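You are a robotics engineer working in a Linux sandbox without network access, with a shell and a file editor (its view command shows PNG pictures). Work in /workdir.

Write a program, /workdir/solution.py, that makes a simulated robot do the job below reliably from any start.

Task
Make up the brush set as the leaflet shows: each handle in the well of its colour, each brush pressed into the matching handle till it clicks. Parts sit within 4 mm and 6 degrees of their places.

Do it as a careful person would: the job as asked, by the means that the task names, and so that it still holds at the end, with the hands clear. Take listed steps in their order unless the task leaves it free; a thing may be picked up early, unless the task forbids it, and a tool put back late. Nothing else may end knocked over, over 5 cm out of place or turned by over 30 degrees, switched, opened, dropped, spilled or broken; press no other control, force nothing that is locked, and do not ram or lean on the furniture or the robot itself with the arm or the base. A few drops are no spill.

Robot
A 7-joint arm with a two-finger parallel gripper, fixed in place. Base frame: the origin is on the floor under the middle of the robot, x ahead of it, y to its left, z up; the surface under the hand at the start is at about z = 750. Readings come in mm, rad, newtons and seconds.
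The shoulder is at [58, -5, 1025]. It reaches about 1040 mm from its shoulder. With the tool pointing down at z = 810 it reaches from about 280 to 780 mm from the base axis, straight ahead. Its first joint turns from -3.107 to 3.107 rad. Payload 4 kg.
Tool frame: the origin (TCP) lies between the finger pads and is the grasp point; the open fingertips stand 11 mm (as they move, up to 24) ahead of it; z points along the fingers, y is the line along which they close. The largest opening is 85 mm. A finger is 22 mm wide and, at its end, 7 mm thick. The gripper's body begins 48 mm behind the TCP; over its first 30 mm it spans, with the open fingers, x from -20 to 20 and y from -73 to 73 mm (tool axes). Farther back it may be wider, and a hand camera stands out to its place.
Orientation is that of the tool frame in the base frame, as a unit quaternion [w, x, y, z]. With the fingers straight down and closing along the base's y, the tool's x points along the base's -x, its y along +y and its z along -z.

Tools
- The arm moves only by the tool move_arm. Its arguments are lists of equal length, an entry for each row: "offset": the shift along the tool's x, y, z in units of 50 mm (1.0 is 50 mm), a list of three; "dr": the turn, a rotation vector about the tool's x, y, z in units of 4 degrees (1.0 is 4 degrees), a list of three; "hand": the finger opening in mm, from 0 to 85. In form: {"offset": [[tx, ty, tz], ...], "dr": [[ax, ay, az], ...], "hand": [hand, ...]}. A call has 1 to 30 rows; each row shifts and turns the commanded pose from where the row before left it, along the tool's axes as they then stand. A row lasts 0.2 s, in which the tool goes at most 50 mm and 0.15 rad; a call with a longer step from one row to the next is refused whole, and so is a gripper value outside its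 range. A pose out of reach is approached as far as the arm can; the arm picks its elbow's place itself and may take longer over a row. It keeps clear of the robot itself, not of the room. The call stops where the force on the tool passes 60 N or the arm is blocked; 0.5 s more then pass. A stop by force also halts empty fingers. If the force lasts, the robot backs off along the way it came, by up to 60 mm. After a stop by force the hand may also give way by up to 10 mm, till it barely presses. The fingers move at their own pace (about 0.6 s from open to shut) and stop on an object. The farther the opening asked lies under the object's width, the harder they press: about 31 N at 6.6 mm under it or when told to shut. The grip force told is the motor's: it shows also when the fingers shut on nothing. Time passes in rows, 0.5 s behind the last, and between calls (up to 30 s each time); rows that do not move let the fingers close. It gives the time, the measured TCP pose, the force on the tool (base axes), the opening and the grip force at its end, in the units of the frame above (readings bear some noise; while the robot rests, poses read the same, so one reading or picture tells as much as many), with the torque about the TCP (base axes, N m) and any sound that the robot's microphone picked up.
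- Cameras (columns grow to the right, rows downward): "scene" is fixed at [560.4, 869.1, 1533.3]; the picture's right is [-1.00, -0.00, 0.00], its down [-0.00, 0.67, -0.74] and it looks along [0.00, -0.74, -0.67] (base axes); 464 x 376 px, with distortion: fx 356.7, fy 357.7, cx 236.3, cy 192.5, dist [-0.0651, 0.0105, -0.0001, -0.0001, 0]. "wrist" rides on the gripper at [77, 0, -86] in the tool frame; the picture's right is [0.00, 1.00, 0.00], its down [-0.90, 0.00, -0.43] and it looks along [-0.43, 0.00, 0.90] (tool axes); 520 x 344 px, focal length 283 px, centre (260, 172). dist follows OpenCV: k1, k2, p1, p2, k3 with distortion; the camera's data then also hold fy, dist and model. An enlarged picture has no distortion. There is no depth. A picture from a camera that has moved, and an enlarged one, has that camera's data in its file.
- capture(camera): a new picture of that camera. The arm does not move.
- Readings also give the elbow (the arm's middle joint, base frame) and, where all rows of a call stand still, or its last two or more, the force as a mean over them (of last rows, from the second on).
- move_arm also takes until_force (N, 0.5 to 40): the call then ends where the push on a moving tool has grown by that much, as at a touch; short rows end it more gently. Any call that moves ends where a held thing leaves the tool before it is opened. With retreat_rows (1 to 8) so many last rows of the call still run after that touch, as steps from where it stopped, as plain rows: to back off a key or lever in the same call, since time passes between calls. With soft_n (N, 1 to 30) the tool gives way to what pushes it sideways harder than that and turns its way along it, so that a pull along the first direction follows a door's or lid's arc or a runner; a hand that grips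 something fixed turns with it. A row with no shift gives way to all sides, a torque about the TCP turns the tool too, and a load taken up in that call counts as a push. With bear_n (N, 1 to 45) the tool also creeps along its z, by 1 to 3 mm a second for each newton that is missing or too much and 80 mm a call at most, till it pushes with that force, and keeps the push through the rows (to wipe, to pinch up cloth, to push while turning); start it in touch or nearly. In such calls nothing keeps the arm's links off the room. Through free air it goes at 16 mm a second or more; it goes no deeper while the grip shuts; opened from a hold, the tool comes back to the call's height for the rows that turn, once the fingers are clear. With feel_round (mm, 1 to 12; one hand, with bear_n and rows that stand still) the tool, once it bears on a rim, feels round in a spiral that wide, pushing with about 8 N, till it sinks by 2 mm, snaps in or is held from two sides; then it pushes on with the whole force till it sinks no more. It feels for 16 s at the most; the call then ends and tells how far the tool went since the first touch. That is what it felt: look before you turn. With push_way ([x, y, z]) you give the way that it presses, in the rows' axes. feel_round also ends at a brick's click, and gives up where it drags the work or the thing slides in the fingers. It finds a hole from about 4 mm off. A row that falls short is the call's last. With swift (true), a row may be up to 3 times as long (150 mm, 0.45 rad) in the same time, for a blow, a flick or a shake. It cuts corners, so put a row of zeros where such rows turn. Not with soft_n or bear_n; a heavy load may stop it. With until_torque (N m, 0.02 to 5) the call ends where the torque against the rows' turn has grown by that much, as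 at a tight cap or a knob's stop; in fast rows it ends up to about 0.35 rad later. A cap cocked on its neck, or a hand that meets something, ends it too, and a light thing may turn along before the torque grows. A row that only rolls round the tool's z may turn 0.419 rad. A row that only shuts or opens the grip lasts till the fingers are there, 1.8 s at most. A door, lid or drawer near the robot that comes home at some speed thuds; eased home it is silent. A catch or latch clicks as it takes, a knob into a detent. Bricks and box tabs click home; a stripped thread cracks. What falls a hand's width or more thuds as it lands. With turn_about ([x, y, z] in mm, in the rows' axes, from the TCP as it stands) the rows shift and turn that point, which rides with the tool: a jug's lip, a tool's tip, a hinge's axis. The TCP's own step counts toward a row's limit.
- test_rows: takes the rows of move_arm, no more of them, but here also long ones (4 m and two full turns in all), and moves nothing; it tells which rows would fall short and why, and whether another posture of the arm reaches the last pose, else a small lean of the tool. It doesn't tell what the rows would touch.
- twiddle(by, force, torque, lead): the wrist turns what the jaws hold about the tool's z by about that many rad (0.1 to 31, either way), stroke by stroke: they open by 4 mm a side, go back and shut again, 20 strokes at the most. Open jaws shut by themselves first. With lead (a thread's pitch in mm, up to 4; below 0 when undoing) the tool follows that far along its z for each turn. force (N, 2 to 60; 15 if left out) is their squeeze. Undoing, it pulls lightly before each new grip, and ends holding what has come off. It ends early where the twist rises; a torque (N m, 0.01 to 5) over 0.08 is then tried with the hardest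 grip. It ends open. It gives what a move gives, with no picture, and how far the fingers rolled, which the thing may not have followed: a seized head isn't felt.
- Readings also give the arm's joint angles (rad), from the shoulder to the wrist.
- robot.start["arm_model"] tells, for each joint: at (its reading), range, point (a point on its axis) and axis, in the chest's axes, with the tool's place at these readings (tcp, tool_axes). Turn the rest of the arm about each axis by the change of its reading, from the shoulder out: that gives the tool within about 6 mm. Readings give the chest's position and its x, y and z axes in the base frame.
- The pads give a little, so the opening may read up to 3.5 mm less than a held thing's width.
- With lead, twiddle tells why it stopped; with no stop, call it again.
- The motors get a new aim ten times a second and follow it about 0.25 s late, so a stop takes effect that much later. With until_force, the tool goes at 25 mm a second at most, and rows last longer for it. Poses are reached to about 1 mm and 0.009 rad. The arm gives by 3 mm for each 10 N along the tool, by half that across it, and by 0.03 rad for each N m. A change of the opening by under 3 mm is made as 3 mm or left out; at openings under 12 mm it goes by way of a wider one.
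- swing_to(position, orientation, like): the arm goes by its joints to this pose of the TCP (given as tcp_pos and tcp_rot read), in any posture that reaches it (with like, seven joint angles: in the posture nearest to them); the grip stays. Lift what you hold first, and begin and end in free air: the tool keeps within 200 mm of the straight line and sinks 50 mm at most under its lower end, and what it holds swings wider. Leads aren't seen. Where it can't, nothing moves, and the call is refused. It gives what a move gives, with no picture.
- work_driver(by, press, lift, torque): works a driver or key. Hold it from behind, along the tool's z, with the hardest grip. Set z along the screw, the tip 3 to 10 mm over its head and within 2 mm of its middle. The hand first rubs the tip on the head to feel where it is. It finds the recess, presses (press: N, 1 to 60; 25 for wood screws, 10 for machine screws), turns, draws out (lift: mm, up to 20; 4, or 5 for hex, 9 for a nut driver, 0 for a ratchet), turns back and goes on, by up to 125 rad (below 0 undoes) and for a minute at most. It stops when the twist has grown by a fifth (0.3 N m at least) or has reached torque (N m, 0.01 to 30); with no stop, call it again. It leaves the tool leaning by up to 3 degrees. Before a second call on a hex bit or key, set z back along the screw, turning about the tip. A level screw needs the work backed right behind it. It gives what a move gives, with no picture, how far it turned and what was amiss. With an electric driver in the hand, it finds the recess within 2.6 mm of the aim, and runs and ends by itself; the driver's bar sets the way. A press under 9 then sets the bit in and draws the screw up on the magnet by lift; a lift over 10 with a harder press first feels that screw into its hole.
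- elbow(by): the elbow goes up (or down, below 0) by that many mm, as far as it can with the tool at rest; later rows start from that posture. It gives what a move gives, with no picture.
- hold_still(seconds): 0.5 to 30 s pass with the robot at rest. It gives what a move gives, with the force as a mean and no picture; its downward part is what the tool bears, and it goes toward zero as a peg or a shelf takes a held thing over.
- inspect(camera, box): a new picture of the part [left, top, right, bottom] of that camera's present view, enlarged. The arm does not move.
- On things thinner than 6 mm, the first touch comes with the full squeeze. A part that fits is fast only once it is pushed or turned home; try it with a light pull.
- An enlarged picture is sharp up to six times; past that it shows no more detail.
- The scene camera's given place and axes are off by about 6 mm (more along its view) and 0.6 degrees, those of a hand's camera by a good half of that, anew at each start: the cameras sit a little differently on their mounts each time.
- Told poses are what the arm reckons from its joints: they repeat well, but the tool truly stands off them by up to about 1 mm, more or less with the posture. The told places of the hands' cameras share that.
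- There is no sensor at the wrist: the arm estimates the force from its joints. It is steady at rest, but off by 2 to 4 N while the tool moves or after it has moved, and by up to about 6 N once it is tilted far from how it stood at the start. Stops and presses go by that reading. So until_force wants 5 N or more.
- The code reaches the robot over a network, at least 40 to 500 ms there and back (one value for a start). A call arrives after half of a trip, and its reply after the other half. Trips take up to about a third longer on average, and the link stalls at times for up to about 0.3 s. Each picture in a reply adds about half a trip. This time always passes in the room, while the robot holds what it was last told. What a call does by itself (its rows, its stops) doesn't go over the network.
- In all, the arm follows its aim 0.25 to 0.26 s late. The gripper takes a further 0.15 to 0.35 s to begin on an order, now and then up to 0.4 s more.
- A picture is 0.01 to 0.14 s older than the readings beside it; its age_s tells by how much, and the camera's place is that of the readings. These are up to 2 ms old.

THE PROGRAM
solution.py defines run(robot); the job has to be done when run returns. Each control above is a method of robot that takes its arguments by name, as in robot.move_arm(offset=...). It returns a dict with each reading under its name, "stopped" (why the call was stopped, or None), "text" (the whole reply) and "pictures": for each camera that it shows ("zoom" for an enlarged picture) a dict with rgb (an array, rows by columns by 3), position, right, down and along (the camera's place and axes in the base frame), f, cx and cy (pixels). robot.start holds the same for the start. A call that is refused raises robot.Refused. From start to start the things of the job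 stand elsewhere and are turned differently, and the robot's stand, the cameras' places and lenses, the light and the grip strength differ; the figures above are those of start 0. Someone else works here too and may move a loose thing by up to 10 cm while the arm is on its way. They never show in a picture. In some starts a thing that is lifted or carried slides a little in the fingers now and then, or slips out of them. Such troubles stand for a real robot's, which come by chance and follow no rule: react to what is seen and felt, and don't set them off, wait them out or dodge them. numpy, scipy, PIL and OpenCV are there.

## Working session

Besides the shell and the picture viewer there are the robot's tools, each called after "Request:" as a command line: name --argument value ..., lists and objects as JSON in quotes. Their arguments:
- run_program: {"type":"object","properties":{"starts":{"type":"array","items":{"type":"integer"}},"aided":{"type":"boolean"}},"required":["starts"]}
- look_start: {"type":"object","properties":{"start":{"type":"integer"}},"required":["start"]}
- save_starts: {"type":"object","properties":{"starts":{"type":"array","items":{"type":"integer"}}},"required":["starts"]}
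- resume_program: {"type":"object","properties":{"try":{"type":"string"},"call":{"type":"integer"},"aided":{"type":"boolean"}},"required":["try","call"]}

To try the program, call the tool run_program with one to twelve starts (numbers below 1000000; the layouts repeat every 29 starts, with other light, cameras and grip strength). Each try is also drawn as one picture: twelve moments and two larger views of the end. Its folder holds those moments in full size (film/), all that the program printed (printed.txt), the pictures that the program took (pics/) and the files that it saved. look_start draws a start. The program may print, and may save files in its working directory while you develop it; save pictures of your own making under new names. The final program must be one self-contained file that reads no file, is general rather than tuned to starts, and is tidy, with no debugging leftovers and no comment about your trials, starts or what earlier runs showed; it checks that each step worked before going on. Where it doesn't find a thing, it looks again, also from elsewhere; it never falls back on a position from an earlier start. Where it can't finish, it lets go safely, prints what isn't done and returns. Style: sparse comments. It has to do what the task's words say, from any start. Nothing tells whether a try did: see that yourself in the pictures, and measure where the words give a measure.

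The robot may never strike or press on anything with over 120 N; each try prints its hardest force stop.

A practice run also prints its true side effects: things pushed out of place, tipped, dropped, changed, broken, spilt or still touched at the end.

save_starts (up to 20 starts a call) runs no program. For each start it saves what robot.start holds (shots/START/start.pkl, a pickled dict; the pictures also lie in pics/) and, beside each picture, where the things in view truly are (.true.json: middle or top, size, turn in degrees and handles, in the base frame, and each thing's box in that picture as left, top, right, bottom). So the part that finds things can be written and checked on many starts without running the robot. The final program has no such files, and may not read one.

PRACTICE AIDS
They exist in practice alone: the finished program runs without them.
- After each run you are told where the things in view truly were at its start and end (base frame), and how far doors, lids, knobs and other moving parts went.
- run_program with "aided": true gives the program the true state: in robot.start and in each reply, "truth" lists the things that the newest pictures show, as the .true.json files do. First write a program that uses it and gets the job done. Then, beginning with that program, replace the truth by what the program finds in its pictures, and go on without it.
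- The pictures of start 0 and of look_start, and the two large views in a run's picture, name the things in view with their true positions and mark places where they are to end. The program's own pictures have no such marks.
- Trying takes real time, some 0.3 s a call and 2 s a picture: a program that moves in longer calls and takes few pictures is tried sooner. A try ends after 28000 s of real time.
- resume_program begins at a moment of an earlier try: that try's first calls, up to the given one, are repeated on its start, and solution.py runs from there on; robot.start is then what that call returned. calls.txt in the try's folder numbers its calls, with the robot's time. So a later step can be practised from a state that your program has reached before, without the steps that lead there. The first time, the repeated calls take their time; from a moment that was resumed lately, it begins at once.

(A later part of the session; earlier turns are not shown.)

```bash
cd /workdir; cat src/10_base.py src/20_arm.py
```

```text
"""Makes up the tube brush set: handles into their wells, then brushes into the handles."""
from collections import Counter
from contextlib import suppress
from dataclasses import dataclass, replace
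from functools import lru_cache
from itertools import chain, product

import cv2
import numpy as np
from scipy import ndimage
from scipy.optimize import least_squares
from scipy.spatial.transform import Rotation

COLOURS = ("red", "orange", "yellow", "green", "blue", "purple")
TABLE_Z = 750.0

# Kit sizes in mm. Kit frame: origin on the table under the stand's middle, x to the back, y to the red end.
STAND_TOP, WELL_FLOOR, BOARD_TOP, RACK_TOP = 44.0, 18.0, 12.0, 28.0
WELL_X, WELL_R, PITCH = 8.0, 9.65, 46.0
LABEL_X, LABEL_HALF = -18.5, (9.5, 15.5)
PAINT = np.array([[.80, .15, .17], [.95, .48, .15], [.95, .80, .20], [.22, .62, .33], [.18, .37, .78], [.48, .22, .66]])
BOARD = (-270, -330, -50), (80, 330, BOARD_TOP)
RACKS = ((-220, -305, 0), (-40, -195, RACK_TOP)), ((-220, 195, 0), (-40, 305, RACK_TOP))
STAND = (-40, -150, 0), (40, 150, STAND_TOP)
BACK_LIMIT = 98.0
CARTON_SIZE = (220.0, 240.0, 110.0)
HANDLE_LENGTH, HANDLE_R, GROOVE_PITCH = 70.0, 9.0, 5.0
HANDLE_RINGS = [(0.0, 7.2), (2.0, 8.55), (5.0, 9.0), (69.0, 9.0), (70.0, 8.0)]
BRUSH_LENGTH, PLUG_LENGTH, BRISTLES = 121.0, 14.0, (57.0, 114.0)
BRISTLE_R = (6.0, 8.0, 10.0, 12.5, 15.0, 18.0)
COLLAR = [(14.0, 6.27), (22.9, 6.27), (25.8, 3.2)]
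BEAD = [(114.0, 2.7), (118.0, 2.7), (120.0, 1.9), (121.0, 0.5)]

# For each colour, the least saturation at each hue; wood and cardboard lie between orange and yellow.
TINTS = (((-16, -10, 8, 11), (1, .32, .32, .4)), ((11, 19, 21.5, 23.5, 27, 31), (.4, .4, .55, .72, .76, 1)),
         ((34, 38, 40.5, 50, 66), (1, .66, .52, .54, .44)), ((66, 80, 150, 165), (.36, .26, .25, 1)),
         ((190, 200, 248), (1, .2, .17)), ((252, 300, 335, 344), (.17, .17, .25, 1)))
PLAIN, HIDDEN = 6, 7
BOARD_PAINT = np.array([1.18, 1.0, 0.8])

# Camera stations over the kit (x, y, turn); the second round is for what the first has missed.
SURVEYS = (((-130, 300), (-130, 100), (-130, -100), (-130, -300), (-260, -340), (-260, -120), (-260, 100),
            (-260, 320), (-390, 280), (-390, 0), (-390, -280)),
           ((-330, -330, -1.6), (-130, -400, -1.6), (-20, -330, -1.6), (-130, -60, -1.6), (-330, 60, -1.6),
            (-330, 380, -1.6), (-160, 400, -1.6), (-20, 300, -1.6), (-20, 0, -1.6)))
HOVER, ROLL, RELEASE = 24, 16, 10
# Spots to feel for an opening (ahead of the camera, sideways), in rounds; depth is what a camera tells least well.
NUDGES = (((0, 0), (3, 0), (-3, 0)), ((0, 0), (5.5, 0), (-5.5, 0)), ((1, 2.5), (1, -2.5), (-2, 2.5), (-2, -2.5)))
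PRESSES = (18, 28, 38)
FAIR_MERIT = 1.0
OUT_OF_REACH = "out of reach"
# The wrist's least distance from the shoulder, and the elbow's least height.
FOLDED, LOW_ELBOW = 265.0, TABLE_Z + 210

UP = np.array([0.0, 0.0, 1.0])
DOWN = np.diag([-1.0, 1.0, -1.0])


def vec(*values):
    return np.array(values, float)


def unit(v):
    return v / np.maximum(np.linalg.norm(v, axis=-1, keepdims=True), 1e-9)


def turn(rotvec):
    return Rotation.from_rotvec(rotvec).as_matrix()


def rotvec(matrix):
    return Rotation.from_matrix(matrix).as_rotvec()


def wrap(angle):
    return (angle + np.pi) % (2 * np.pi) - np.pi


def heading(v):
    return np.arctan2(v[..., 1], v[..., 0])


def across(axis):
    first = unit(np.cross(axis, UP if abs(axis[2]) < 0.9 else vec(1, 0, 0)))
    return first, np.cross(axis, first)


def aimed(azimuth, lean):
    """Tool axes for fingers that lean from straight down towards the azimuth, camera on the low side."""
    return turn(UP * azimuth) @ turn(vec(0, -lean, 0)) @ DOWN


def well_y(colour):
    return PITCH * (2.5 - colour)


@dataclass
class Pose:
    pos: np.ndarray
    rot: np.ndarray

    def out(self, points):
        return self.pos + np.asarray(points, float) @ self.rot.T

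    def into(self, points):
        return (np.asarray(points, float) - self.pos) @ self.rot

    def moved(self, shift):
        return Pose(self.pos + shift, self.rot)

    def at_height(self, z):
        return Pose(vec(self.pos[0], self.pos[1], z), self.rot)

    def near(self, other, distance, angle):
        return (np.linalg.norm(self.pos - other.pos) < distance
                and np.linalg.norm(rotvec(self.rot.T @ other.rot)) < angle)

    @property
    def yaw(self):
        return heading(self.rot[:, 0])


class Trouble(Exception):
    """A step did not work as planned."""


def lean_and_yaw(rot):
    axis = np.cross(-UP, rot[:, 2])
    lean = unit(axis) * np.arctan2(np.linalg.norm(axis), -rot[2, 2])
    return lean, heading((turn(-lean) @ rot @ DOWN)[:, 0])


def between(start, end, winding=0, step=50.0, arc=False):
    """Poses from start (left out) to end, straight or round the base. The roll takes so many extra turns."""
    (lean0, yaw0), (lean1, yaw1) = lean_and_yaw(start.rot), lean_and_yaw(end.rot)
    roll = wrap(yaw1 - yaw0) + 2 * np.pi * winding
    angle = np.hypot(roll, np.linalg.norm(lean1 - lean0)) + 0.3 * np.linalg.norm(lean1 - lean0)
    sweep = wrap(heading(end.pos) - heading(start.pos)) if arc else 0.0
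    way = turn(-UP * sweep) @ end.pos - start.pos
    length = np.linalg.norm(way) + abs(sweep) * max(np.hypot(*start.pos[:2]), np.hypot(*end.pos[:2]))
    count = max(1, int(np.ceil(max(length / step, angle / 0.14))))
    return [Pose(turn(UP * sweep * s) @ (start.pos + s * way),
                 turn(lean0 + s * (lean1 - lean0)) @ turn(UP * (yaw0 + s * roll)) @ DOWN)
            for s in np.arange(1, count + 1) / count]


class Arm:
    """Keeps track of the commanded pose and turns lists of poses into rows."""

    def __init__(self, robot):
        self.robot = robot
        self.hand = 85.0
        self.clicked = False
        self.take(robot.start)
        self.aim = self.pose
        model = robot.start["arm_model"]
        joints = np.array(model["point"]) + robot.start["chest position"]
        self.shoulder = joints[1]
        self.span = np.linalg.norm(joints[3] - joints[1]) + np.linalg.norm(joints[5] - joints[3])
        self.hand_length = np.linalg.norm(np.subtract(model["point"][5], model["tcp"]))

    def take(self, reply):
        w, x, y, z = reply["tcp_rot"]
        self.pose = Pose(np.array(reply["tcp_pos"], float), Rotation.from_quat([x, y, z, w]).as_matrix())
        self.opening = reply["opening"]
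        self.joints, self.elbow = np.array(reply["joint angles"], float), reply["elbow"][2]
        self.stopped = reply["stopped"] or (OUT_OF_REACH if OUT_OF_REACH in reply["text"] else "")
        self.clicked |= "snap" in reply["text"] or "click" in reply["text"]
        dbg_reply(self, reply)

    def stretch(self, pos, rot):
        return np.linalg.norm(pos - self.hand_length * rot[..., 2] - self.shoulder, axis=-1)

    def slack(self, pos, rot):
        """How far the arm stays from being fully stretched or folded, in mm."""
        return np.minimum(self.span - self.stretch(pos, rot), self.stretch(pos, rot) - FOLDED)

    def windings(self, end):
        """Extra turns of the roll on the way to the pose, those first that suit the last joint's range."""
        roll = wrap(lean_and_yaw(end.rot)[1] - lean_and_yaw(self.aim.rot)[1])
        after = self.joints[6] + roll - wrap(heading(end.pos) - heading(self.aim.pos))
        other = -1 if after > 0 else 1
        return (0, other) if abs(after) < np.pi + 0.2 else (other, 0)

    def rows(self, poses):
        pairs = list(zip([self.aim] + poses, poses))
        return dict(offset=[(a.into(b.pos) / 50).tolist() for a, b in pairs],
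                    dr=[(np.degrees(rotvec(a.rot.T @ b.rot)) / 4).tolist() for a, b in pairs],
                    hand=[float(self.hand)] * len(poses))

    def can_follow(self, poses):
        if min(self.stretch(pose.pos, pose.rot) for pose in poses) < FOLDED - 5:
            return False
        kept = [poses[i] for i in np.unique(np.linspace(0, len(poses) - 1, 30).round().astype(int))]
        try:
            text = self.robot.test_rows(**self.rows(kept))["text"]
            dbg_test(poses, text)
            return "fall short" not in text
        except self.robot.Refused:
            return False

    def follow(self, poses, **options):
        """Runs through the poses, one a row. False if the call was stopped or a row fell short."""
        while poses:
            poses = between(self.aim, poses[0]) + poses[1:]
            chunk, poses = poses[:30], poses[30:]
            self.take(self.robot.move_arm(**self.rows(chunk), **options))
            self.aim = chunk[-1]
            dbg_sync(self)
            if self.stopped or not (options or self.aim.near(self.pose, 3.0, 0.013)):
                self.aim = self.pose
            if self.stopped:
                return False
        return True

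    def sweep(self, poses):
        """As follow, in legs; a leg that swings the elbow low is taken back and counts as out of reach."""
        while poses:
            start, before = self.aim, self.elbow
            angle = (before - TABLE_Z - 60) / 350
            count = next((i for i, pose in enumerate(poses) if i and not start.near(pose, np.inf, angle)), len(poses))
            leg, poses = poses[:count], poses[count:]
            if not self.follow(leg):
                return False
            if self.elbow < min(LOW_ELBOW, before - 10):
                dbg("low elbow", before, self.elbow)
                self.follow(leg[-2::-1] + [start])
                self.stopped = self.stopped or OUT_OF_REACH
                return False
        return True

    def line(self, end, step=25.0, **options):
        return self.follow(between(self.aim, end, step=step), **options)

    def shift(self, by, step=25.0, **options):
        return self.line(self.aim.moved(by), step, **options)

    def grip(self, opening):
        self.hand = opening
        self.follow([self.aim])

    def home_in(self, goal, within=0.5, tip=np.zeros(3)):
        """Moves in free air until the tip, as measured, is where the goal has it. False if it stays off."""
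        for _ in range(3):
            if np.linalg.norm(goal.out(tip) - self.pose.out(tip)) < within and goal.near(self.aim, 5.0, 0.005):
                break
            end = goal.moved(self.aim.out(tip) - self.pose.out(tip))
            if not self.follow(between(self.aim, end.moved(3 * UP), step=8.0) + [end]):
                break
        return np.linalg.norm(goal.out(tip) - self.pose.out(tip)) < within + 2 and goal.near(self.pose, 8.0, 0.03)

    def swing(self, end, like):
        x, y, z, w = Rotation.from_matrix(end.rot).as_quat().tolist()
        try:
            self.take(self.robot.swing_to(position=end.pos.tolist(), orientation=[w, x, y, z], like=like))
        except self.robot.Refused:
            return False
        self.aim = self.pose if self.stopped else end
        return not self.stopped
```

```bash
cd /workdir; cat src/60_job.py
```

```text
class Job:
    ORDER = [(brush, colour) for brush in (False, True) for colour in range(6)]
    TRIES = 12

    def __init__(self, robot):
        self.robot = robot
        self.arm = Arm(robot)
        camera = View(robot.start["pictures"]["wrist"]).camera
        self.eye = Pose(self.arm.pose.into(camera.pos), self.arm.pose.rot.T @ camera.rot)
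        self.mount, self.gain = np.zeros(6), np.ones(3)
        self.kit, self.boxes = None, []
        self.parts, self.held = {}, None
        self.seated, self.secured, self.parked = set(), set(), set()
        self.tries, self.doubts = Counter(), Counter()

    # Looking

    def view(self, picture):
        view = View(picture, self.mount, self.gain)
        view.boxes = self.boxes
        mask_fingers(view, self.arm.pose, self.arm.opening)
        if self.boxes:
            mask_labels(view, self.kit)
        dbg_picture(self, picture)
        return view

    def look(self):
        return self.view(self.robot.capture(camera="wrist")["pictures"]["wrist"])

    def zoom(self, wide, points, margin=10.0):
        uv = np.clip(wide.project(points), 0, wide.size)
        extent = (np.ptp(uv, axis=0) + 2 * margin * wide.scale(points.mean(0))) / wide.size
        half = np.clip(extent.max(), 1 / 6, 1) * wide.size / 2
        middle = np.clip((uv.min(0) + uv.max(0)) / 2, half, wide.size - half)
        box = np.round([*(middle - half), *(middle + half)]).astype(int).tolist()
        return self.view(self.robot.inspect(camera="wrist", box=box)["pictures"]["zoom"])

    def facing(self, target, rot, distance):
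        """The pose from which the camera has the target a little above its picture's middle."""
        ray = rot @ self.eye.rot @ unit(vec(0, -0.12, 1))
        return Pose(target - distance * ray - rot @ self.eye.pos, rot)

    def overhead(self, x, y, yaw=0.0):
        """A pose high over that place of the kit, leaning outward as far as the reach asks."""
        place = self.kit.out([x, y, 240])
        bearing = heading(place - self.arm.shoulder)
        roll = turn(UP * (bearing - self.kit.yaw - yaw + 0.15))
        rots = [aimed(bearing, lean) @ roll for lean in np.arange(0, 0.7, 0.08)]
        return Pose(place, next((rot for rot in rots if self.arm.slack(place, rot) > 30), rots[-1]))

    def views_from(self, poses):
        views = []
        for pose in poses:
            if self.travel(pose) or self.go_home() and self.travel(pose):
                views.append(self.look())
        return views

    def spot_stand(self):
        for _ in range(3):
            for camera in ("scene", "wrist"):
                score, kit = find_stand(View(self.robot.capture(camera=camera)["pictures"][camera]))
                if score > 0.6:
                    return kit
            self.arm.shift(60 * UP - 80 * unit(self.arm.aim.pos * [1, 1, 0]))
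        raise Trouble("the stand is nowhere in sight")

    def stand_views(self):
        """Views of the stand from several sides; the one that shows it best corrects the kit frame."""
        views, best = [], 0.5
        for lean, yaw in np.radians(((35, 170), (25, 105), (25, 50), (32, 8), (8, 8))):
            rot = aimed(self.kit.yaw, lean) @ turn(UP * yaw)
            for view in self.views_from([self.facing(self.kit.out(STAND_TOP * UP), rot, 280)]):
                score, kit = match_stand(view, self.kit.pos, self.kit.yaw + np.radians(np.arange(-3, 4)), 120, 2.0)
                if score > best:
                    best, self.kit = score, kit
                views.append(view)
        return views

    def find_kit(self):
        for _ in range(3):
            self.kit = self.spot_stand()
            self.go_home()
            views = self.stand_views()
            with suppress(Trouble):
                self.mount, self.kit = calibrate(views, self.kit)
                break
        else:
            raise Trouble("the stand can't be measured")
        self.gain = white_balance(views, self.kit)
        self.boxes = [Box(self.kit, *box) for box in (BOARD, *RACKS, STAND)]
        dbg("kit", self.kit.pos.round(1), self.mount.round(3), self.gain.round(2))

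    def survey(self):
        self.parts = {key: self.parts[key] for key in self.seated}
        self.parked.clear()
        wanted = [key for key in self.ORDER if key not in self.seated]
        cells = self.kit.out(np.moveaxis(np.mgrid[-520:115:5, -560:480:5, 4:135:5], 0, -1))
        views, found = [], {}
        for stations in SURVEYS:
            views += self.views_from(self.overhead(*station) for station in stations)
            if len(self.boxes) == 4 and (carton := find_carton(views, self.kit)):
                self.boxes.append(carton)
            for view, part in product(views, self.parts.values()):
                view.hide(part.rings([(0, part.radius), (part.length, part.radius)], grow=3))
            found = find_parts(views, cells, wanted)
            if len(found) == len(wanted):
                break
        self.parts.update(found)
        dbg("survey", len(views), [(p.name, self.kit.into(p.foot).round().tolist(), p.axis.round(1).tolist()) for p in found.values()])

    # Moving

    def terrain(self, *without):
        parts = [part for key, part in self.parts.items() if key not in without]
        return Terrain(self.kit, self.boxes, parts)

    def skin(self):
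        hand = hand_skin(round(self.arm.opening), round(max(self.arm.hand, self.arm.opening)))
        return np.vstack([hand, self.held.skin]) if self.held else hand

    def route(self, goal, winding, terrain, room):
        """Straight up, over all that is in the way with so much room, and straight down to the goal."""
        poses = [self.arm.aim] + between(self.arm.aim, goal, winding, 40.0, arc=True)
        skin = self.skin()
        heights = np.array([pose.pos[2] + max(0, room - terrain.gaps(pose.out(skin)).min()) for pose in poses])
        heights = ndimage.maximum_filter1d(heights, 3)
        heights = np.minimum(np.maximum.accumulate(heights), np.maximum.accumulate(heights[::-1])[::-1])
        over = [pose.at_height(height) for pose, height in zip(poses, heights)]
        stops = [self.arm.aim, over[0], *over, over[-1], goal]
        step = 22.0 if self.held else 45.0
        return [pose for start, end in zip(stops, stops[1:]) for pose in between(start, end, step=step)]

    def travel(self, goal, then=()):
        """Goes to the goal, if the arm can, and could go on from there through the further poses."""
        terrain = self.terrain()
        for room, choice in product((25 if self.held else 12, 12), range(2)):
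            path = self.route(goal, self.arm.windings(goal)[choice], terrain, room)
            if self.arm.can_follow(path + list(then)):
                if self.arm.sweep(path):
                    return True
                if self.arm.stopped != OUT_OF_REACH:
                    raise Trouble(self.arm.stopped)
        dbg("no way", goal.pos.round(), self.arm.slack(goal.pos, goal.rot))
        return False

    def go_home(self):
        """High over the near side of the board, in a posture that has room to all sides."""
        bearing = heading(self.kit.out([-100, 0, 0]) - self.arm.shoulder)
        home = Pose(self.arm.shoulder + turn(UP * bearing) @ vec(400, 0, 55), aimed(bearing - 1, 0))
        free = self.arm.aim.pos[2] > home.pos[2] - 60 and self.kit.into(self.arm.aim.pos)[0] < -150
        if not (free or self.travel(home)):
            if not self.arm.sweep(self.route(Pose(home.pos, self.arm.aim.rot), 0, self.terrain(), 25)):
                self.arm.shift(120 * UP)
        return self.arm.swing(home, [float(bearing), 0.2, 0.0, 1.5, 0.0, 1.4, np.pi - 1])

    def reach_any(self, options):
        """Goes to the first goal that the arm can get to, if need be by way of the home posture; gives its index."""
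        for attempt in range(2):
            for index, (goal, *then) in enumerate(options):
                if self.travel(goal, then):
                    return index
            if options and not attempt:
                self.go_home()
        raise Trouble("no way to get there")

    def above(self, pose, least):
        """The pose raised until the hand is clear of everything, and at least so far."""
        gap = self.terrain().gaps(pose.out(self.skin())).min()
        return pose.moved(UP * max(least, 12 - gap))

    # Taking

    def sight_room(self, held):
        """How far under its foot the camera still sees, up to the height at which the hand hovers."""
        rays = self.eye.into(held.at(-np.arange(HOVER + 1)))
        return (rays[:, 1] / rays[:, 2] > -0.53).sum() - 1

    def direct_plans(self, part, least):
        ways = [way for way in holds(part, range(10, 71, 10), 30) if self.sight_room(way[1]) >= 10]
        return plans(part, ways, [seat(self.kit, *part.key)], self.terrain(part.key), self.arm, least)

    def parking_plans(self, part, least, *without):
        terrain = self.terrain(part.key, *without)
        upright = not part.brush and part.axis[2] > 0.95
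        angles = (15, 30, 45) if upright else [sign * angle for angle in range(45, 136, 15) for sign in (1, -1)]
        ways = list(holds(part, angles, 30) if upright else chain(holds(part, angles, 90), spare_holds(part)))
        return plans(part, ways, parking_spots(part, upright, terrain, self.arm), terrain, self.arm, least)

    def blockers(self, part, least):
        """The loose neighbours that keep the hand from the part, those first that do so alone."""
        near = [key for key, other in self.parts.items() if key != part.key and key not in self.seated
                and other.distance(part.middle) < 160]
        near.sort(key=lambda key: self.parts[key].distance(part.middle))
        if not near or not self.parking_plans(part, least, *near):
            return []
        return sorted(near[:5], key=lambda key: not self.parking_plans(part, least, key))

    def examine(self, part, options):
        """Measures the part from beside and from above one of the poses that would take it."""
        self.arm.grip(85.0)
        routes = []
        for plan in options[:8]:
            over = self.above(plan.pose, 70)
            sides = [self.above(over.moved(side * plan.pose.rot[:, 1]), 0) for side in (-70, 70)]
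            side = max(sides, key=lambda pose: min(self.arm.slack(pose.pos, pose.rot), 30) - pose.pos[2] / 3
                       - np.linalg.norm(pose.pos - self.arm.aim.pos) / 20)
            routes.append((side, over, plan.pose))
        over = routes[self.reach_any(routes)][1]
        wides = [self.look()]
        zooms = [self.zoom(wides[0], part.skin)]
        self.travel(over)
        wides.append(self.look())
        zooms.append(self.zoom(wides[1], part.skin))
        fits = [fit_resting(guess, zooms, (4, 2, 1, 1)) for guess in (fit_part(part, wides, (12, 8, 4)), part)]
        part = max(fits, key=lambda fit: np.nan_to_num(agreement(fit, zooms)))
        score = agreement(part, zooms)
        dbg("examine", part.name, score, part.gap(self.parts[part.key]), dbg_truth(self, part))
        if not score > 0.5 or agreement(part, zooms[1:]) < 0.25:
            raise Trouble(f"the {part.name} is not where it was")
        self.parts[part.key] = by_collar(part, wides) if part.brush else by_grooves(part, zooms)
        self.check_neighbours(wides)

    def check_neighbours(self, views):
        for key, part in self.parts.items():
            if key not in self.seated and agreement(part, views) < 0.15 and self.doubts[key] < 2:
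                self.parts[key] = fit_resting(fit_part(part, views, (15, 10, 6)), views, (4, 2, 1))
                dbg("neighbour", part.name, part.gap(self.parts[key]), agreement(self.parts[key], views), dbg_truth(self, self.parts[key]))
                if not (agreement(self.parts[key], views) > 0.65 and part.gap(self.parts[key]) < 25):
                    self.doubts[key] += 1
                    self.parts[key] = part
                    raise Trouble(f"the {part.name} has moved")

    def take(self, key, planner, least):
        """Picks the part up by the planner's best plan; gives the plan, or None if none has the least merit."""
        options = planner(self.parts[key], least)
        for _ in range(3):
            if not options:
                return None
            self.examine(self.parts[key], options)
            options = planner(self.parts[key], least - 1)
            near = [plan for plan in options if np.linalg.norm(plan.pose.rot - self.arm.aim.rot) < 0.6
                    and plan.merit > options[0].merit - 1.5]
            options = near or options
            if near:
                break
        if not options:
            return None
        part = self.parts[key]
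        self.arm.grip(options[0].opening)
        options = [plan for plan in options if plan.opening == self.arm.hand][:8]
        plan = options[self.reach_any([(self.above(plan.pose, 25), plan.pose) for plan in options])]
        dbg("plan", part.name, round(plan.merit, 1), plan.held.foot.round(), plan.held.axis.round(2), plan.opening, plan.held.grasp)
        if not self.arm.home_in(self.above(plan.pose, 25)):
            raise Trouble(f"the hand does not get over the {part.name}")
        self.arm.shift(UP * (plan.pose.pos[2] - self.arm.pose.pos[2]), 5.0, until_force=8)
        if self.arm.pose.pos[2] > plan.pose.pos[2] + 3:
            raise Trouble(f"the hand met something beside the {part.name}")
        self.arm.grip(0.0)
        if not -5 < self.arm.opening - plan.held.width < 3:
            raise Trouble(f"the fingers missed the {part.name}")
        held = part.into(self.arm.pose)
        axis = plan.held.axis if plan.held.grasp == "ends" else unit(held.axis * [1, 0, 1])
        self.held = replace(plan.held, foot=held.middle * [1, 0, 1] - axis * held.length / 2, axis=axis)
        del self.parts[key]
        if not self.arm.shift(20 * UP, 5.0, until_force=15):
            raise Trouble(f"the {part.name} did not come away")
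        return plan

    # Putting down

    def held_view(self, wide, points, margin):
        """An enlarged view for the held part, without its glossy top, the ragged sides of bristles, or its twin."""
        view, part = self.zoom(wide, points, margin), self.held.out(self.arm.pose)
        view.tint[(view.tint < PLAIN) & (view.tint != part.colour)] = PLAIN
        view.hide(part.rings([(part.length - 8, part.radius), (part.length + 15, part.radius)]))
        for side in (-1, 1) if part.brush else ():
            strip = part.rings([(BRISTLES[0] - 5, 0.4 * part.radius), (part.length, 0.4 * part.radius)])
            view.hide(strip + side * part.radius * self.arm.pose.rot[:, 1])
        if part.brush and (False, part.colour) in self.seated:
            view.hide(seat(self.kit, False, part.colour).rings(HANDLE_RINGS, grow=1.5))
        return view

    def measure_held(self, wide):
        part = self.held.out(self.arm.pose)
        views = [self.held_view(wide, part.skin, 25)]
        guesses = [self.held.slid(slide, swing).out(self.arm.pose)
                   for slide, swing in product(range(-24, 25, 3), np.arange(-0.6, 0.61, 0.06))]
        guesses.sort(key=lambda guess: guess.gap(part) / 300 - agreement(guess, views, 0, 1.0))
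        views.append(self.held_view(wide, guesses[0].rings([(0, 10), (30, 10)]), 4))
        fits = [fit_part(guess, views, reaches, part, (4.0, 10.0, 0.2))
                for guess in guesses[:5] for reaches in ((1, 1, 1), (3, 1.5, 1, 1))]
        fitted = max(fits, key=lambda fit: snugness(fit, views[1]) - fit.gap(part) / 200)
        unmoved = fit_part(fitted, views, (1, 1, 1), part, (1.5, 1.5, 0.04))
        dbg("held", round(agreement(fitted, views, 0), 2), (fitted.into(self.arm.pose).foot - self.held.foot).round(1), round(snugness(fitted, views[1]), 2), round(snugness(unmoved, views[1]), 2), dbg_truth(self, fitted))
        if unmoved.gap(part) < 4 and snugness(unmoved, views[1]) > snugness(fitted, views[1]) - 0.1:
            fitted = unmoved
        if agreement(fitted, views, 0) < 0.2:
            raise Trouble(f"the {part.name} does not show in the hand")
        self.held = fitted.into(self.arm.pose)

    def measure_mouth(self, wide):
        handle = seat(self.kit, False, self.held.colour)
        if not self.held.brush:
            return handle.at(STAND_TOP - WELL_FLOOR)
        close = self.zoom(wide, handle.rings([(HANDLE_LENGTH, 15)]), 12)
        handle = fit_part(handle, [close], (3, 1.5, 1, 1), doubt=(0.8, 1.3, 0.01))
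        dbg("socket", (handle.at(70) - seat(self.kit, *handle.key).at(70)).round(1), agreement(handle, [close], 0), dbg_truth(self, handle))
        if agreement(handle, [wide]) < 0.1:
            self.seated.discard(handle.key)
            raise Trouble(f"the {handle.name} is not in its well")
        return handle.at(HANDLE_LENGTH)

    def lined_up(self, point):
        """The pose, as near as can be to the present one, that has the held part upright with its foot at the point."""
        rot = turn(np.cross(self.arm.aim.rot @ self.held.axis, UP)) @ self.arm.aim.rot
        return Pose(point - rot @ self.held.foot, rot)

    def deliveries(self, target):
        options = stances(self.held, target, self.held.width + RELEASE, self.terrain(), self.arm, self.arm.aim.rot)
        return [pose for _, pose in options[:8]]

    def draw_near(self, target):
        """Brings the held part low in front of its place, so that it is not carried along over the stand."""
        shift = self.kit.out([-100, well_y(target.colour), BOARD_TOP + 28]) - target.foot
        for pose in self.deliveries(target):
            if self.travel(self.above(pose.moved(shift), 0), (pose.moved(60 * UP), pose)):
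                break
        self.expect_held()

    def carry(self, target, lift):
        """Takes the held part to so far above the target, the last bit by feel. False if it touches something."""
        routes = [(pose.moved((lift + 20) * UP), pose) for pose in self.deliveries(target)]
        self.arm.home_in(routes[self.reach_any(routes)][0], 2.0)
        return self.arm.shift(-20 * UP, 5.0, until_force=7)

    def foot_height(self):
        return self.arm.pose.out(self.held.foot)[2]

    def hover(self, target, depth):
        for _ in range(3):
            planned = self.held
            if not self.carry(target, depth + max(self.sight_room(planned), 8)):
                self.arm.shift(15 * UP)
            self.expect_held()
            wide = self.look()
            self.measure_held(wide)
            if self.held.gap(planned) < 6:
                break
        return wide

    def enter(self, mouth, depth):
        """Lowers the held part into the opening by feel. False, and clear again, if it lands on the rim."""
        if not self.arm.home_in(self.lined_up(mouth + 5 * UP), tip=self.held.foot):
            return False
        dbg("aligned", (self.arm.pose.out(self.held.foot) - mouth).round(1), (self.arm.pose.rot @ self.held.axis).round(3))
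        self.arm.shift(UP * (mouth[2] - depth - 0.5 - self.foot_height()), 3.0, until_force=7)
        dbg("pushed", round(mouth[2] - self.foot_height(), 1), self.arm.force, bool(self.arm.stopped))
        self.expect_held()
        if mouth[2] - self.foot_height() > 0.55 * depth:
            return True
        self.arm.shift(UP * (mouth[2] + 7 - self.foot_height()))
        return False

    def press(self):
        start = self.foot_height()
        for force in PRESSES:
            if not self.arm.clicked and self.foot_height() > start - 10:
                self.arm.shift(-(force + 4) * UP, 2.0, until_force=force)
                dbg("press", round(start - self.foot_height(), 1), self.arm.force, self.arm.clicked, force)
                if not self.arm.clicked:
                    self.expect_held()
        return self.arm.clicked

    def insert(self):
        target = seat(self.kit, *self.held.key)
        depth = PLUG_LENGTH if target.brush else STAND_TOP - WELL_FLOOR
        self.draw_near(target)
        self.arm.clicked = False
        for nudges in NUDGES:
            mouth = self.measure_mouth(self.hover(target, depth))
            ahead = unit(self.arm.aim.rot[:, 2] * [1, 1, 0])
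            entered = any(self.enter(mouth + far * ahead + side * np.cross(UP, ahead), depth) for far, side in nudges)
            if entered and (not target.brush or self.press()):
                return
        raise Trouble(f"the {target.name} would not go in")

    def holding(self):
        return bool(self.held) and self.arm.opening > self.held.width - 5

    def expect_held(self):
        if not self.holding():
            raise Trouble(f"the {self.held.name} slipped out")

    def let_go(self, part):
        self.arm.line(self.arm.aim.at_height(max(self.arm.aim.pos[2], self.arm.pose.pos[2])))
        self.arm.grip(self.held.width + RELEASE)
        self.parts[part.key], self.held = replace(part, grasp="body"), None
        self.arm.line(self.above(self.arm.aim, 25), 10.0)

    def in_place(self, key, wide):
        """False if the part is seen not to stand in its place."""
        wanted = seat(self.kit, *key)
        views = [self.zoom(wide, wanted.skin)]
        part = fit_part(wanted, views, (6, 3, 1.5, 1), doubt=(0.7, 2.0, 0.05))
        score = agreement(part, views)
        dbg("confirm", wanted.name, score, (part.foot - wanted.foot).round(1), part.axis.round(3), dbg_truth(self, part))
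        return np.isnan(score) or score > 0.35 and abs(part.foot[2] - wanted.foot[2]) < 5

    def set_down(self, spot):
        if self.carry(spot, 0):
            self.arm.shift(-10 * UP, 2.0, until_force=6)
        self.let_go(spot)

    def park(self, key, least):
        if plan := self.take(key, self.parking_plans, least):
            self.set_down(plan.target)
            self.parked.add(key)
        return bool(plan)

    def place(self, key, least):
        if plan := self.take(key, self.direct_plans, least):
            self.insert()
            self.let_go(plan.target)
            if not (self.arm.clicked or self.in_place(key, self.look())):
                raise Trouble(f"the {plan.target.name} is not in its place")
            self.seated.add(key)
        return bool(plan)

    # The job

    def could_roll_off(self, part):
        board, centre = Box(self.kit, *BOARD), part.at(part.length / 2 + 4 * part.brush)
        height = centre[2] - part.radius - self.kit.pos[2]
        beside = centre + np.outer([-ROLL, ROLL], np.cross(part.axis, UP))
        lying = abs(part.axis[2]) < 0.15 and abs(height - BOARD_TOP) < 5
        return lying and board.top_at(beside).min() < board.lid[0, 2] - 1

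    def secure(self):
        for key in [key for key, part in self.parts.items() if key not in self.secured and self.could_roll_off(part)]:
            dbg("secure", self.parts[key].name)
            self.secured.add(key)
            self.park(key, FAIR_MERIT - 3)

    def advance(self, key):
        """Brings the part to its place, or else lays it or a neighbour where it can be taken better."""
        name = Part(*key, UP, UP).name
        if key not in self.parts:
            self.tries[key] += 2
            raise Trouble(f"the {name} is not in sight")
        for least in (-np.inf,) if key in self.parked else (FAIR_MERIT, -np.inf):
            if self.place(key, least) or self.park(key, least):
                return
            if any(self.park(blocker, least) for blocker in self.blockers(self.parts[key], least)):
                return
        self.tries[key] += 1
        raise Trouble(f"no way to take the {name}")

    def unload(self):
        """Sets the held part on a free spot. If the hold won't let it rest there, it is lowered till it touches."""
        upright = not self.held.brush and self.held.axis[2] < -0.6
        spots = parking_spots(self.held, upright, self.terrain(), self.arm)
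        for spot in spots:
            with suppress(Trouble):
                if self.holding():
                    self.set_down(spot)
        if self.holding():
            rot = aimed(lean_and_yaw(self.arm.aim.rot)[1], 0)
            with suppress(Trouble):
                self.reach_any([[self.above(Pose(spot.middle - rot @ self.held.middle, rot), 60)] for spot in spots])
        if self.holding():
            self.arm.shift(UP * (TABLE_Z - self.arm.aim.pos[2]), 10.0, until_force=7)

    def free_hand(self):
        if self.holding():
            self.unload()
        self.held = None
        self.arm.grip(min(85.0, self.arm.opening + 12))
        self.arm.line(self.above(self.arm.aim, 40), 15.0)
        self.arm.grip(85.0)

    def next_key(self):
        return next((key for key in self.ORDER if key not in self.seated and self.tries[key] < self.TRIES
                     and (not key[0] or (False, key[1]) in self.seated)), None)

    def assemble(self):
        self.survey()
        settled = True
        while key := self.next_key():
            self.tries[key] += 1
            try:
                if not settled:
                    self.free_hand()
                    self.survey()
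                settled = True
                self.secure()
                self.advance(key)
            except (Trouble, self.robot.Refused) as trouble:
                print("Looking again:", trouble)
                dbg("TROUBLE", trouble)
                settled = False

    def review(self):
        """The parts that show in their places when the stand is seen from the front."""
        self.arm.grip(85.0)
        rots = [aimed(self.kit.yaw, np.radians(lean)) @ turn(UP * 0.15) for lean in (25, 35, 15)]
        self.reach_any([[self.facing(self.kit.out([WELL_X, 0, 100]), rot, 330)] for rot in rots])
        wide = self.look()
        tops = [key for key in sorted(self.seated) if key[0] or (True, key[1]) not in self.seated]
        return self.seated - {key for key in tops if not self.in_place(key, wide)}

    def work(self):
        self.find_kit()
        try:
            self.assemble()
        finally:
            self.free_hand()
        self.seated = self.review()
        self.go_home()


def run(robot):
    job = Job(robot)
    try:
        job.work()
    except (Trouble, robot.Refused) as trouble:
        print("Giving up:", trouble)
    dbg_end(job)
    undone = [Part(*key, UP, UP).name for key in job.ORDER if key not in job.seated]
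    print("Not in place: " + ", ".join(undone) if undone else "The brush set is made up.")
```

```bash
cd /workdir; cat src/50_plan.py; cat dev/final.py; ls runs | tail -30
```

```text
class Terrain:
    """Height maps in the kit frame of all that the hand has to keep clear of, one for each margin."""

    MARGINS = (1.5, 3.0, 5.0, 8.0, 12.0)
    ORIGIN, SHAPE = vec(-720, -760), (900, 1520)

    def __init__(self, kit, boxes, parts):
        self.kit = kit
        blocks = [(kit.into(box.lid), 0.0) for box in boxes]
        blocks += [(kit.into(part.rings(slab, 16)), 0.6) for part in parts for slab in part.slabs]
        self.maps = [self.draw(blocks, margin) for margin in self.MARGINS]

    def draw(self, blocks, margin):
        heights = np.zeros(self.SHAPE, np.float32)
        tops = [points[:, 2].max() + rise * margin for points, rise in blocks]
        for index in np.argsort(tops):
            hull = cv2.convexHull((blocks[index][0][:, :2] - self.ORIGIN)[:, ::-1].round().astype(np.int32))
            cv2.fillConvexPoly(heights, hull, tops[index])
            cv2.polylines(heights, [hull], True, tops[index], int(2 * margin))
        # Shelf and leaflet can't be passed over, so plans keep farther from them than the way there has to.
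        heights[int(BACK_LIMIT + margin - self.ORIGIN[0]):] = 900
        return heights

    def gaps(self, points, level=-1):
        local = self.kit.into(points)
        row, col = (np.clip(local[..., k] - self.ORIGIN[k] + 0.5, 0, self.SHAPE[k] - 1).astype(int) for k in (0, 1))
        return local[..., 2] - self.maps[level][row, col]

    def margins(self, places, rots, skin):
        """For each pose of the hand, the widest margin that it keeps; 0 for none."""
        kept, alive = np.zeros(len(places)), np.arange(len(places))
        points = places[:, None] + skin @ rots.transpose(0, 2, 1)
        for level, margin in enumerate(self.MARGINS):
            alive = alive[self.gaps(points[alive], level).min(1, initial=99) > min(margin - 1.5, 1.5)]
            kept[alive] = margin
        return kept


@dataclass
class Plan:
    merit: float
    held: Part
    pose: Pose
    opening: float
    target: Part


def seat(kit, brush, colour):
    """The part as it is to end."""
    height = WELL_FLOOR + (HANDLE_LENGTH - PLUG_LENGTH if brush else 0)
    return Part(brush, colour, kit.out([WELL_X, well_y(colour), height]), UP)


def grip_merit(held):
    """How well the pads have a part that lies so in the tool frame; None if not at all."""
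    x, _, z = held.at(np.arange(held.length)).T
    if ((z < held.radius * abs(held.axis[0]) - 40) & (abs(x) < 24 + held.radius)).any():
        return None
    x, _, z = held.at(np.arange(*((COLLAR[0][0], COLLAR[1][0]) if held.grasp == "collar" else held.body))).T
    tip = finger_tip(held.width)
    inset = np.min([11 - abs(x), tip - z, z - tip + 37], 0)
    chord = (inset > 1).sum()
    return min(chord, 26) / 8 + min(inset.max(), 8) / 3 if inset.max() >= 3 and chord >= 7 else None


def holds(part, angles, best_angle):
    """Ways to have the part in the hand, with merits. At angles from 0 to 90 its foot is on the camera's side."""
    places = (18.5,) if part.grasp == "collar" else (100, 90, 80, 70) if part.brush else (57, 50, 43, 35, 24, 13)
    for angle, place, depth in product(angles, places, (5, 11, 16, 19, 20.5, 22, 23.5, 25)):
        axis = vec(-np.sin(np.radians(angle)), 0, -np.cos(np.radians(angle)))
        held = replace(part, foot=depth * UP - place * axis, axis=axis)
        if merit := grip_merit(held):
            yield merit - abs(abs(angle) - best_angle) / 20 - abs(place - places[0]) / 60, held


def spare_holds(part):
    """For a part whose sides are hemmed in: a brush by its collar, a handle by its ends."""
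    if part.brush:
        yield from holds(replace(part, grasp="collar"), np.outer((1, -1), (75, 90, 105, 120, 135)).flat, 90)
    for sign, x, z in () if part.brush else product((1, -1), (0, -4, 4, -7, 7), (9, 11, 13)):
        held = replace(part, foot=vec(x, -sign * part.length / 2, z), axis=vec(0, sign, 0), grasp="ends")
        yield grip_merit(held) - 2, held


def stances(held, part, opening, terrain, arm, like=None):
    """Poses of the hand that have the held part where the part is, with their merits, best first."""
    side = across(held.axis)[0]
    own = np.array([np.cross(side, held.axis), side, held.axis])
    rolls = np.radians(np.arange(0, 360, 5))
    sides = np.column_stack([np.cos(rolls), np.sin(rolls)]) @ across(part.axis)
    rots = np.stack([np.cross(sides, part.axis), sides, 0 * sides + part.axis], -1) @ own
    places = part.foot - rots @ held.foot
    slack = np.minimum(arm.slack(places, rots), arm.slack(places + 90 * UP, rots))
    usable = (slack > 10) & (rots[:, 2, 2] < -0.33) & (abs(rots[:, 2, 1]) < 0.6)
    places, rots, slack = places[usable], rots[usable], slack[usable]
    margins = terrain.margins(places, rots, hand_skin(opening, held.width))
    merits = np.interp(margins, terrain.MARGINS, (-6, -3, -1.3, -0.4, 0)) - 2 * abs(rots[:, 2, 1])
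    merits -= np.interp(slack, (10, 40, 90), (2.5, 0.5, 0))
    if like is not None:
        merits -= 0.1 * np.linalg.norm(rots - like, axis=(1, 2))
    return [(merits[i], Pose(places[i], rots[i])) for i in np.argsort(-merits) if margins[i]]


def plans(part, ways, targets, terrain, arm, least):
    found = []
    for merit, held in sorted(ways, key=lambda way: -way[0]):
        if merit < max([least] + [plan.merit - 0.2 for plan in found]):
            break
        picks = [(worth - penalty, pose, held.width + extra) for extra, penalty in ((15, 0), (9, 1.5))
                 for worth, pose in stances(held, part, held.width + extra, terrain, arm, arm.aim.rot)]
        for target in targets if picks else ():
            places = stances(held, target, held.width + RELEASE, terrain, arm)
            if places:
                found += [Plan(merit + places[0][0] + worth, held, pose, opening, target)
                          for worth, pose, opening in picks]
                break
    return sorted((plan for plan in found if plan.merit > least), key=lambda plan: -plan.merit)


def parking_spots(part, upright, terrain, arm):
    """The part at free, flat spots near the robot, lying with its foot away from it or upright; roomiest first."""
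    spots = []
    room = np.mgrid[-50:51:6, -50:51:6, 0:1].reshape(3, -1).T
    for x, y in product(range(-400, -80, 20), range(-300, 301, 20)):
        middle = terrain.kit.out([x, y, 0])
        outward = (middle - arm.shoulder) * [1, 1, 0]
        axis = UP if upright else -unit(outward)
        ground = middle + np.outer([-0.5, 0, 0.5], axis * [1, 1, 0]) * part.length
        gaps = terrain.gaps(ground[:, None] + room, 0)
        uneven = abs(gaps - gaps[1, len(room) // 2]) > 1
        clear = np.min(np.broadcast_to(np.linalg.norm(room, axis=1), uneven.shape)[uneven], initial=70)
        floor = middle - gaps[1, len(room) // 2] * UP
        if floor[2] < TABLE_Z + BOARD_TOP + 5 and clear > part.radius + 10:
            foot = floor if upright else floor + part.radius * UP - axis * part.length / 2
            spots.append((clear - abs(np.linalg.norm(outward) - 520) / 8, replace(part, foot=foot, axis=axis)))
    return [spot for _, spot in sorted(spots, key=lambda entry: -entry[0])[:12:3]]
from fake import *
import json,os
from PIL import Image
def finaljob(run,start):
    """Job rebuilt from the pictures of a run without logs; returns job, view(n)."""
    D=glob.glob(f'/workdir/runs/{run}*/pics')[0]
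    files={int(os.path.basename(f).split('_')[0]):f for f in glob.glob(D+'/*.png') if 'scene' not in f}
    def pic(n):
        p=json.load(open(files[n][:-4]+'.json')); p['rgb']=np.array(Image.open(files[n]).convert('RGB')); return p
    j=Job(FakeRobot(start)); order=sorted(files)
    j.eye=Pose(vec(77,0,-86),j.eye.rot)
    wr=[n for n in order if 'wrist' in files[n] and n>0]
    V=[View(pic(n)) for n in wr[:5]]
    kit=max((find_stand(v) for v in V[:2]),key=lambda r:r[0])[1]
    j.mount,j.kit=calibrate(V,kit); j.gain=white_balance(V,j.kit); j.boxes=scene_boxes(j.kit)
    def view(n,opening=85.):
        cam=View(pic(max(w for w in wr if w<=n))).told; rot=cam.rot@j.eye.rot.T
        j.arm.pose=j.arm.aim=Pose(cam.pos-rot@j.eye.pos,rot); j.arm.opening=opening
        return j.view(pic(n))
    return j,view,wr
022_start225
022_start226
023_start215
024_start227
024_start228
024_start229
024_start230
024_start231
024_start232
024_start233
024_start234
024_start235
024_start236
024_start238
024_start244
025_start13
025_start25
025_start3
026_start264
026_start268
026_start269
026_start270
026_start271
026_start272
026_start275
026_start280
026_start281
026_start284
026_start286
026_start289
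```

```bash
cd /workdir; ls runs/026_start270 runs/026_start270/film; cat runs/026_start270/printed.txt; wc -l runs/026_start270/calls.txt; head -5 runs/026_start270/calls.txt; ls runs/026_start270/pics | wc -l; cat dev/fake.py; cat src/40_find.py | sed -n 100,213p
```

```text
runs/026_start270:
calls.txt
film
film.png
pics
printed.txt
solution.py

runs/026_start270/film:
00_0s.png
01_44s.png
02_70s.png
03_122s.png
04_175s.png
05_250s.png
06_309s.png
07_424s.png
08_583s.png
09_762s.png
10_845s.png
11_973s.png
Looking again: the fingers missed the blue brush
Looking again: the purple brush is not in sight
Looking again: the purple brush is not in sight
Looking again: the purple brush is not in sight
Looking again: the purple brush is not in sight
Not in place: purple brush
752 runs/026_start270/calls.txt
1 0.1 s capture
2 18.5 s swing_to
3 18.7 s test_rows
4 22.6 s move_arm
5 24.2 s move_arm
416
from runlog import *
import types
class FakeRobot:
    def __init__(s,start): s.start=pickle.load(open(f'/workdir/shots/{start%29}/start.pkl','rb')); s.start.setdefault('stopped',None); s.start.setdefault('text','')
def fakejob(run,start,t):
    d=rload(run); l=[l for l in d['pics'] if l['t']<=t+.06][-1]
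    j=Job(FakeRobot(start)); j.kit=Pose(*d['kit']); j.boxes=scene_boxes(j.kit); j.parts=partsof(l); j.arm.aim=j.arm.pose=Pose(l['tcp'],l['rot']); j.mount=d['mount']
    return j
def show(j,P,n=6):
    for p in P[:n]:
        print(' merit %.1f'%p.merit,'held',p.held.foot.round(),p.held.axis.round(2),'grip %.1f'%grip_merit(p.held),'open',p.opening,'slack %.0f'%j.arm.slack(p.pose.pos,p.pose.rot),'z',(p.pose.rot[:,2]@j.kit.rot).round(2),'y',(p.pose.rot[:,1]@j.kit.rot).round(2))
    hits, counts, whole = np.zeros(3), np.zeros(3), np.ones(3)
    for view in views:
        points, normals, pieces = outline(view, part)
        uv, scale = view.project(points), view.scale(part.middle)
        depth = np.where((pieces == 0) & part.brush, 3.0, 1.5)[:, None] * scale + 0.5
        inner, deep, outer = (view.tints(uv + normals * depth * k) for k in (-1, -1.8, 1))
        inner = np.where(deep == part.colour, deep, inner)
        known = ((inner == PLAIN) | (inner == part.colour)) & (outer != HIDDEN)
        hits += np.bincount(pieces, known & (inner == part.colour) & (outer != part.colour), 3)
        counts += np.bincount(pieces, np.where(known, 1, 0.15 * (inner < PLAIN)), 3)
        whole = np.maximum(whole, np.bincount(pieces, minlength=3) * known.any())
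    if counts[0] < least * max(whole[0], 25):
        return np.nan
    shares = vec(min(counts[0] / whole[0], 0.4) / 0.4 * 0.75 + 0.01, collar * part.brush, 0)
    return hits / (counts + 0.1 * whole) @ shares / shares.sum()


def snugness(part, view):
    """From 0 to 1: how much of the contour near the part's foot lies right on edges of the picture."""
    points, uv, normals, _ = part_edges(view, part, 1)
    misses = ((view.project(points) - uv) * normals).sum(1) / view.scale(part.at(15))
    near = [(some - part.foot) @ part.axis < 30 for some in (points, outline(view, part)[0])]
    return np.exp(-0.5 * (misses[near[0]] / 0.25) ** 2).sum() / (near[1].sum() + 1)


def by_collar(brush, views):
    """The brush the right way round: its bristles look the same from both ends."""
    other = fit_part(brush.end_for_end, views, (6, 3, 2))
    return other if agreement(other, views) > agreement(brush, views) + 0.08 else brush


def by_grooves(handle, views):
    """The handle the right way round: the socket is at the grooved end or, with no clear sight, at the upper one."""
    places, angles = np.arange(13, 57, 0.25), np.radians(np.arange(-60, 61, 10))[:, None, None]
    ripple = np.zeros(2)
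    for view in views:
        side = unit(np.cross(handle.axis, view.camera.pos - handle.middle))
        skin = handle.at(places) + HANDLE_R * (np.cos(angles) * np.cross(side, handle.axis) + np.sin(angles) * side)
        uv = view.project(skin)
        if np.linalg.norm(uv[6, -1] - uv[6, 0]) > 60:
            shade = np.log(view.sample(uv).sum(-1) + 30)
            change = np.clip(np.diff(shade, axis=1), -0.03, 0.03) * (view.tints(uv) == handle.colour)[:, 1:]
            wave = change * np.exp(2j * np.pi * places[1:] / GROOVE_PITCH)
            ripple += [abs(half.sum(1)).mean() for half in (wave[:, :80], wave[:, -80:])]
    turned = ripple[0] > ripple[1] if ripple.max() > 1.2 * ripple.min() + 0.1 else handle.axis[2] < -0.2
    return handle.end_for_end if turned else handle


def colour_clouds(views, cells, colours):
    """For each colour, the lumps of cells that show in that colour in nearly all views."""
    points = cells.reshape(-1, 3).astype(np.float32)
    votes = np.zeros((8, len(points)), np.uint8)
    for view in views:
        tints = view.tints(view.project(points))
        shown = np.flatnonzero(tints != HIDDEN)
        shown = shown[view.sees(points[shown])]
        votes[tints[shown], shown] += 1
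    for colour in colours:
        solid = (votes[colour] >= 2) & (votes[colour] >= 2.5 * votes[PLAIN])
        lumps, count = ndimage.label(solid.reshape(cells.shape[:3]), np.ones((3, 3, 3)))
        weights = np.where(solid, votes[colour].astype(float) ** 2, 0)
        sizes = np.bincount(lumps.ravel(), weights, count + 1)
        for lump in np.argsort(-sizes)[:5]:
            inside = lumps.ravel() == lump
            if lump and inside.sum() > 12:
                yield colour, points[inside].astype(float), weights[inside]


def first_guess(model, cloud, weights, views, scatter):
    """Searches for the resting pose, with the body's middle in the cloud, that covers most of the part's colour."""
    random = np.random.default_rng(0)
    low, high = model.body
    ring = 0.6 * model.radius * np.array([[1, 0], [0, 1], [-1, 0], [0, -1]])
    probes = [(place, *offset, 1) for place in np.linspace(low + 4, high - 4, 4) for offset in ring]
    probes += [(np.mean(COLLAR, 0)[0], 0, 0, 5)] if model.brush else []
    probes = np.array(probes) - [(low + high) / 2, 0, 0, 0]
    value = np.zeros(8)
    value[[model.colour, PLAIN]] = 1, -1
    centres = cloud[random.choice(len(cloud), 3000, p=weights / weights.sum())]
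    axes = 0.1 * UP + scatter * random.normal(size=(3000, 3))
    for spread in (3.0, 2.0, 1.0, 0.0):
        axes = unit(axes)
        side = unit(np.cross(axes, [0.1, 0.2, 1.0]))
        points = centres[:, None] + probes[:, :3] @ np.stack([axes, side, np.cross(axes, side)], 1)
        score = sum(value[view.tints(view.project(points))] for view in views) @ probes[:, 3]
        feet = centres - axes * (low + high) / 2
        lowest = np.minimum(feet[:, 2], feet[:, 2] + axes[:, 2] * model.length) - TABLE_Z
        resting = (lowest > -4) & (lowest < 85)
        best = np.argsort(-np.where(resting, score, -1e6))[:60].repeat(12)
        centres = centres[best] + spread * random.normal(size=(len(best), 3))
        axes = axes[best] + 0.03 * spread * random.normal(size=(len(best), 3))
    return replace(model, foot=feet[best[0]], axis=axes[0])


def find_parts(views, cells, wanted):
    candidates = []
    for colour, cloud, weights in colour_clouds(views, cells, {colour for _, colour in wanted}):
        centre = np.average(cloud, 0, weights)
        if any(score > 0.8 and part.colour == colour and part.distance(centre) < 15 for score, part in candidates):
            continue
        near = [view for view in views if view.sees(centre + 10 * UP) and view.inside(view.project(centre), -20)]
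        for brush in (False, True) if near else ():
            for scatter in (0.003, vec(2, 2, 0.2), 1.0):
                guess = first_guess(Part(brush, colour, centre, UP), cloud, weights, near, scatter)
                part = fit_resting(guess, near, (6, 3, 2))
                candidates.append((np.nan_to_num(agreement(part, near)), part))
    found = {}
    for score, part in sorted(candidates, key=lambda entry: -entry[0]):
        centre = part.at(np.mean(part.body))
        taken = any(other.distance(centre) < 14 if other.colour == part.colour
                    else other.distance(centre, other.body) < 10 for other in found.values())
        if score > 0.45 and part.key not in found and not taken:
            found[part.key] = by_collar(part, views) if part.brush else by_grooves(part, [])
    return {key: part for key, part in found.items() if key in wanted}
```

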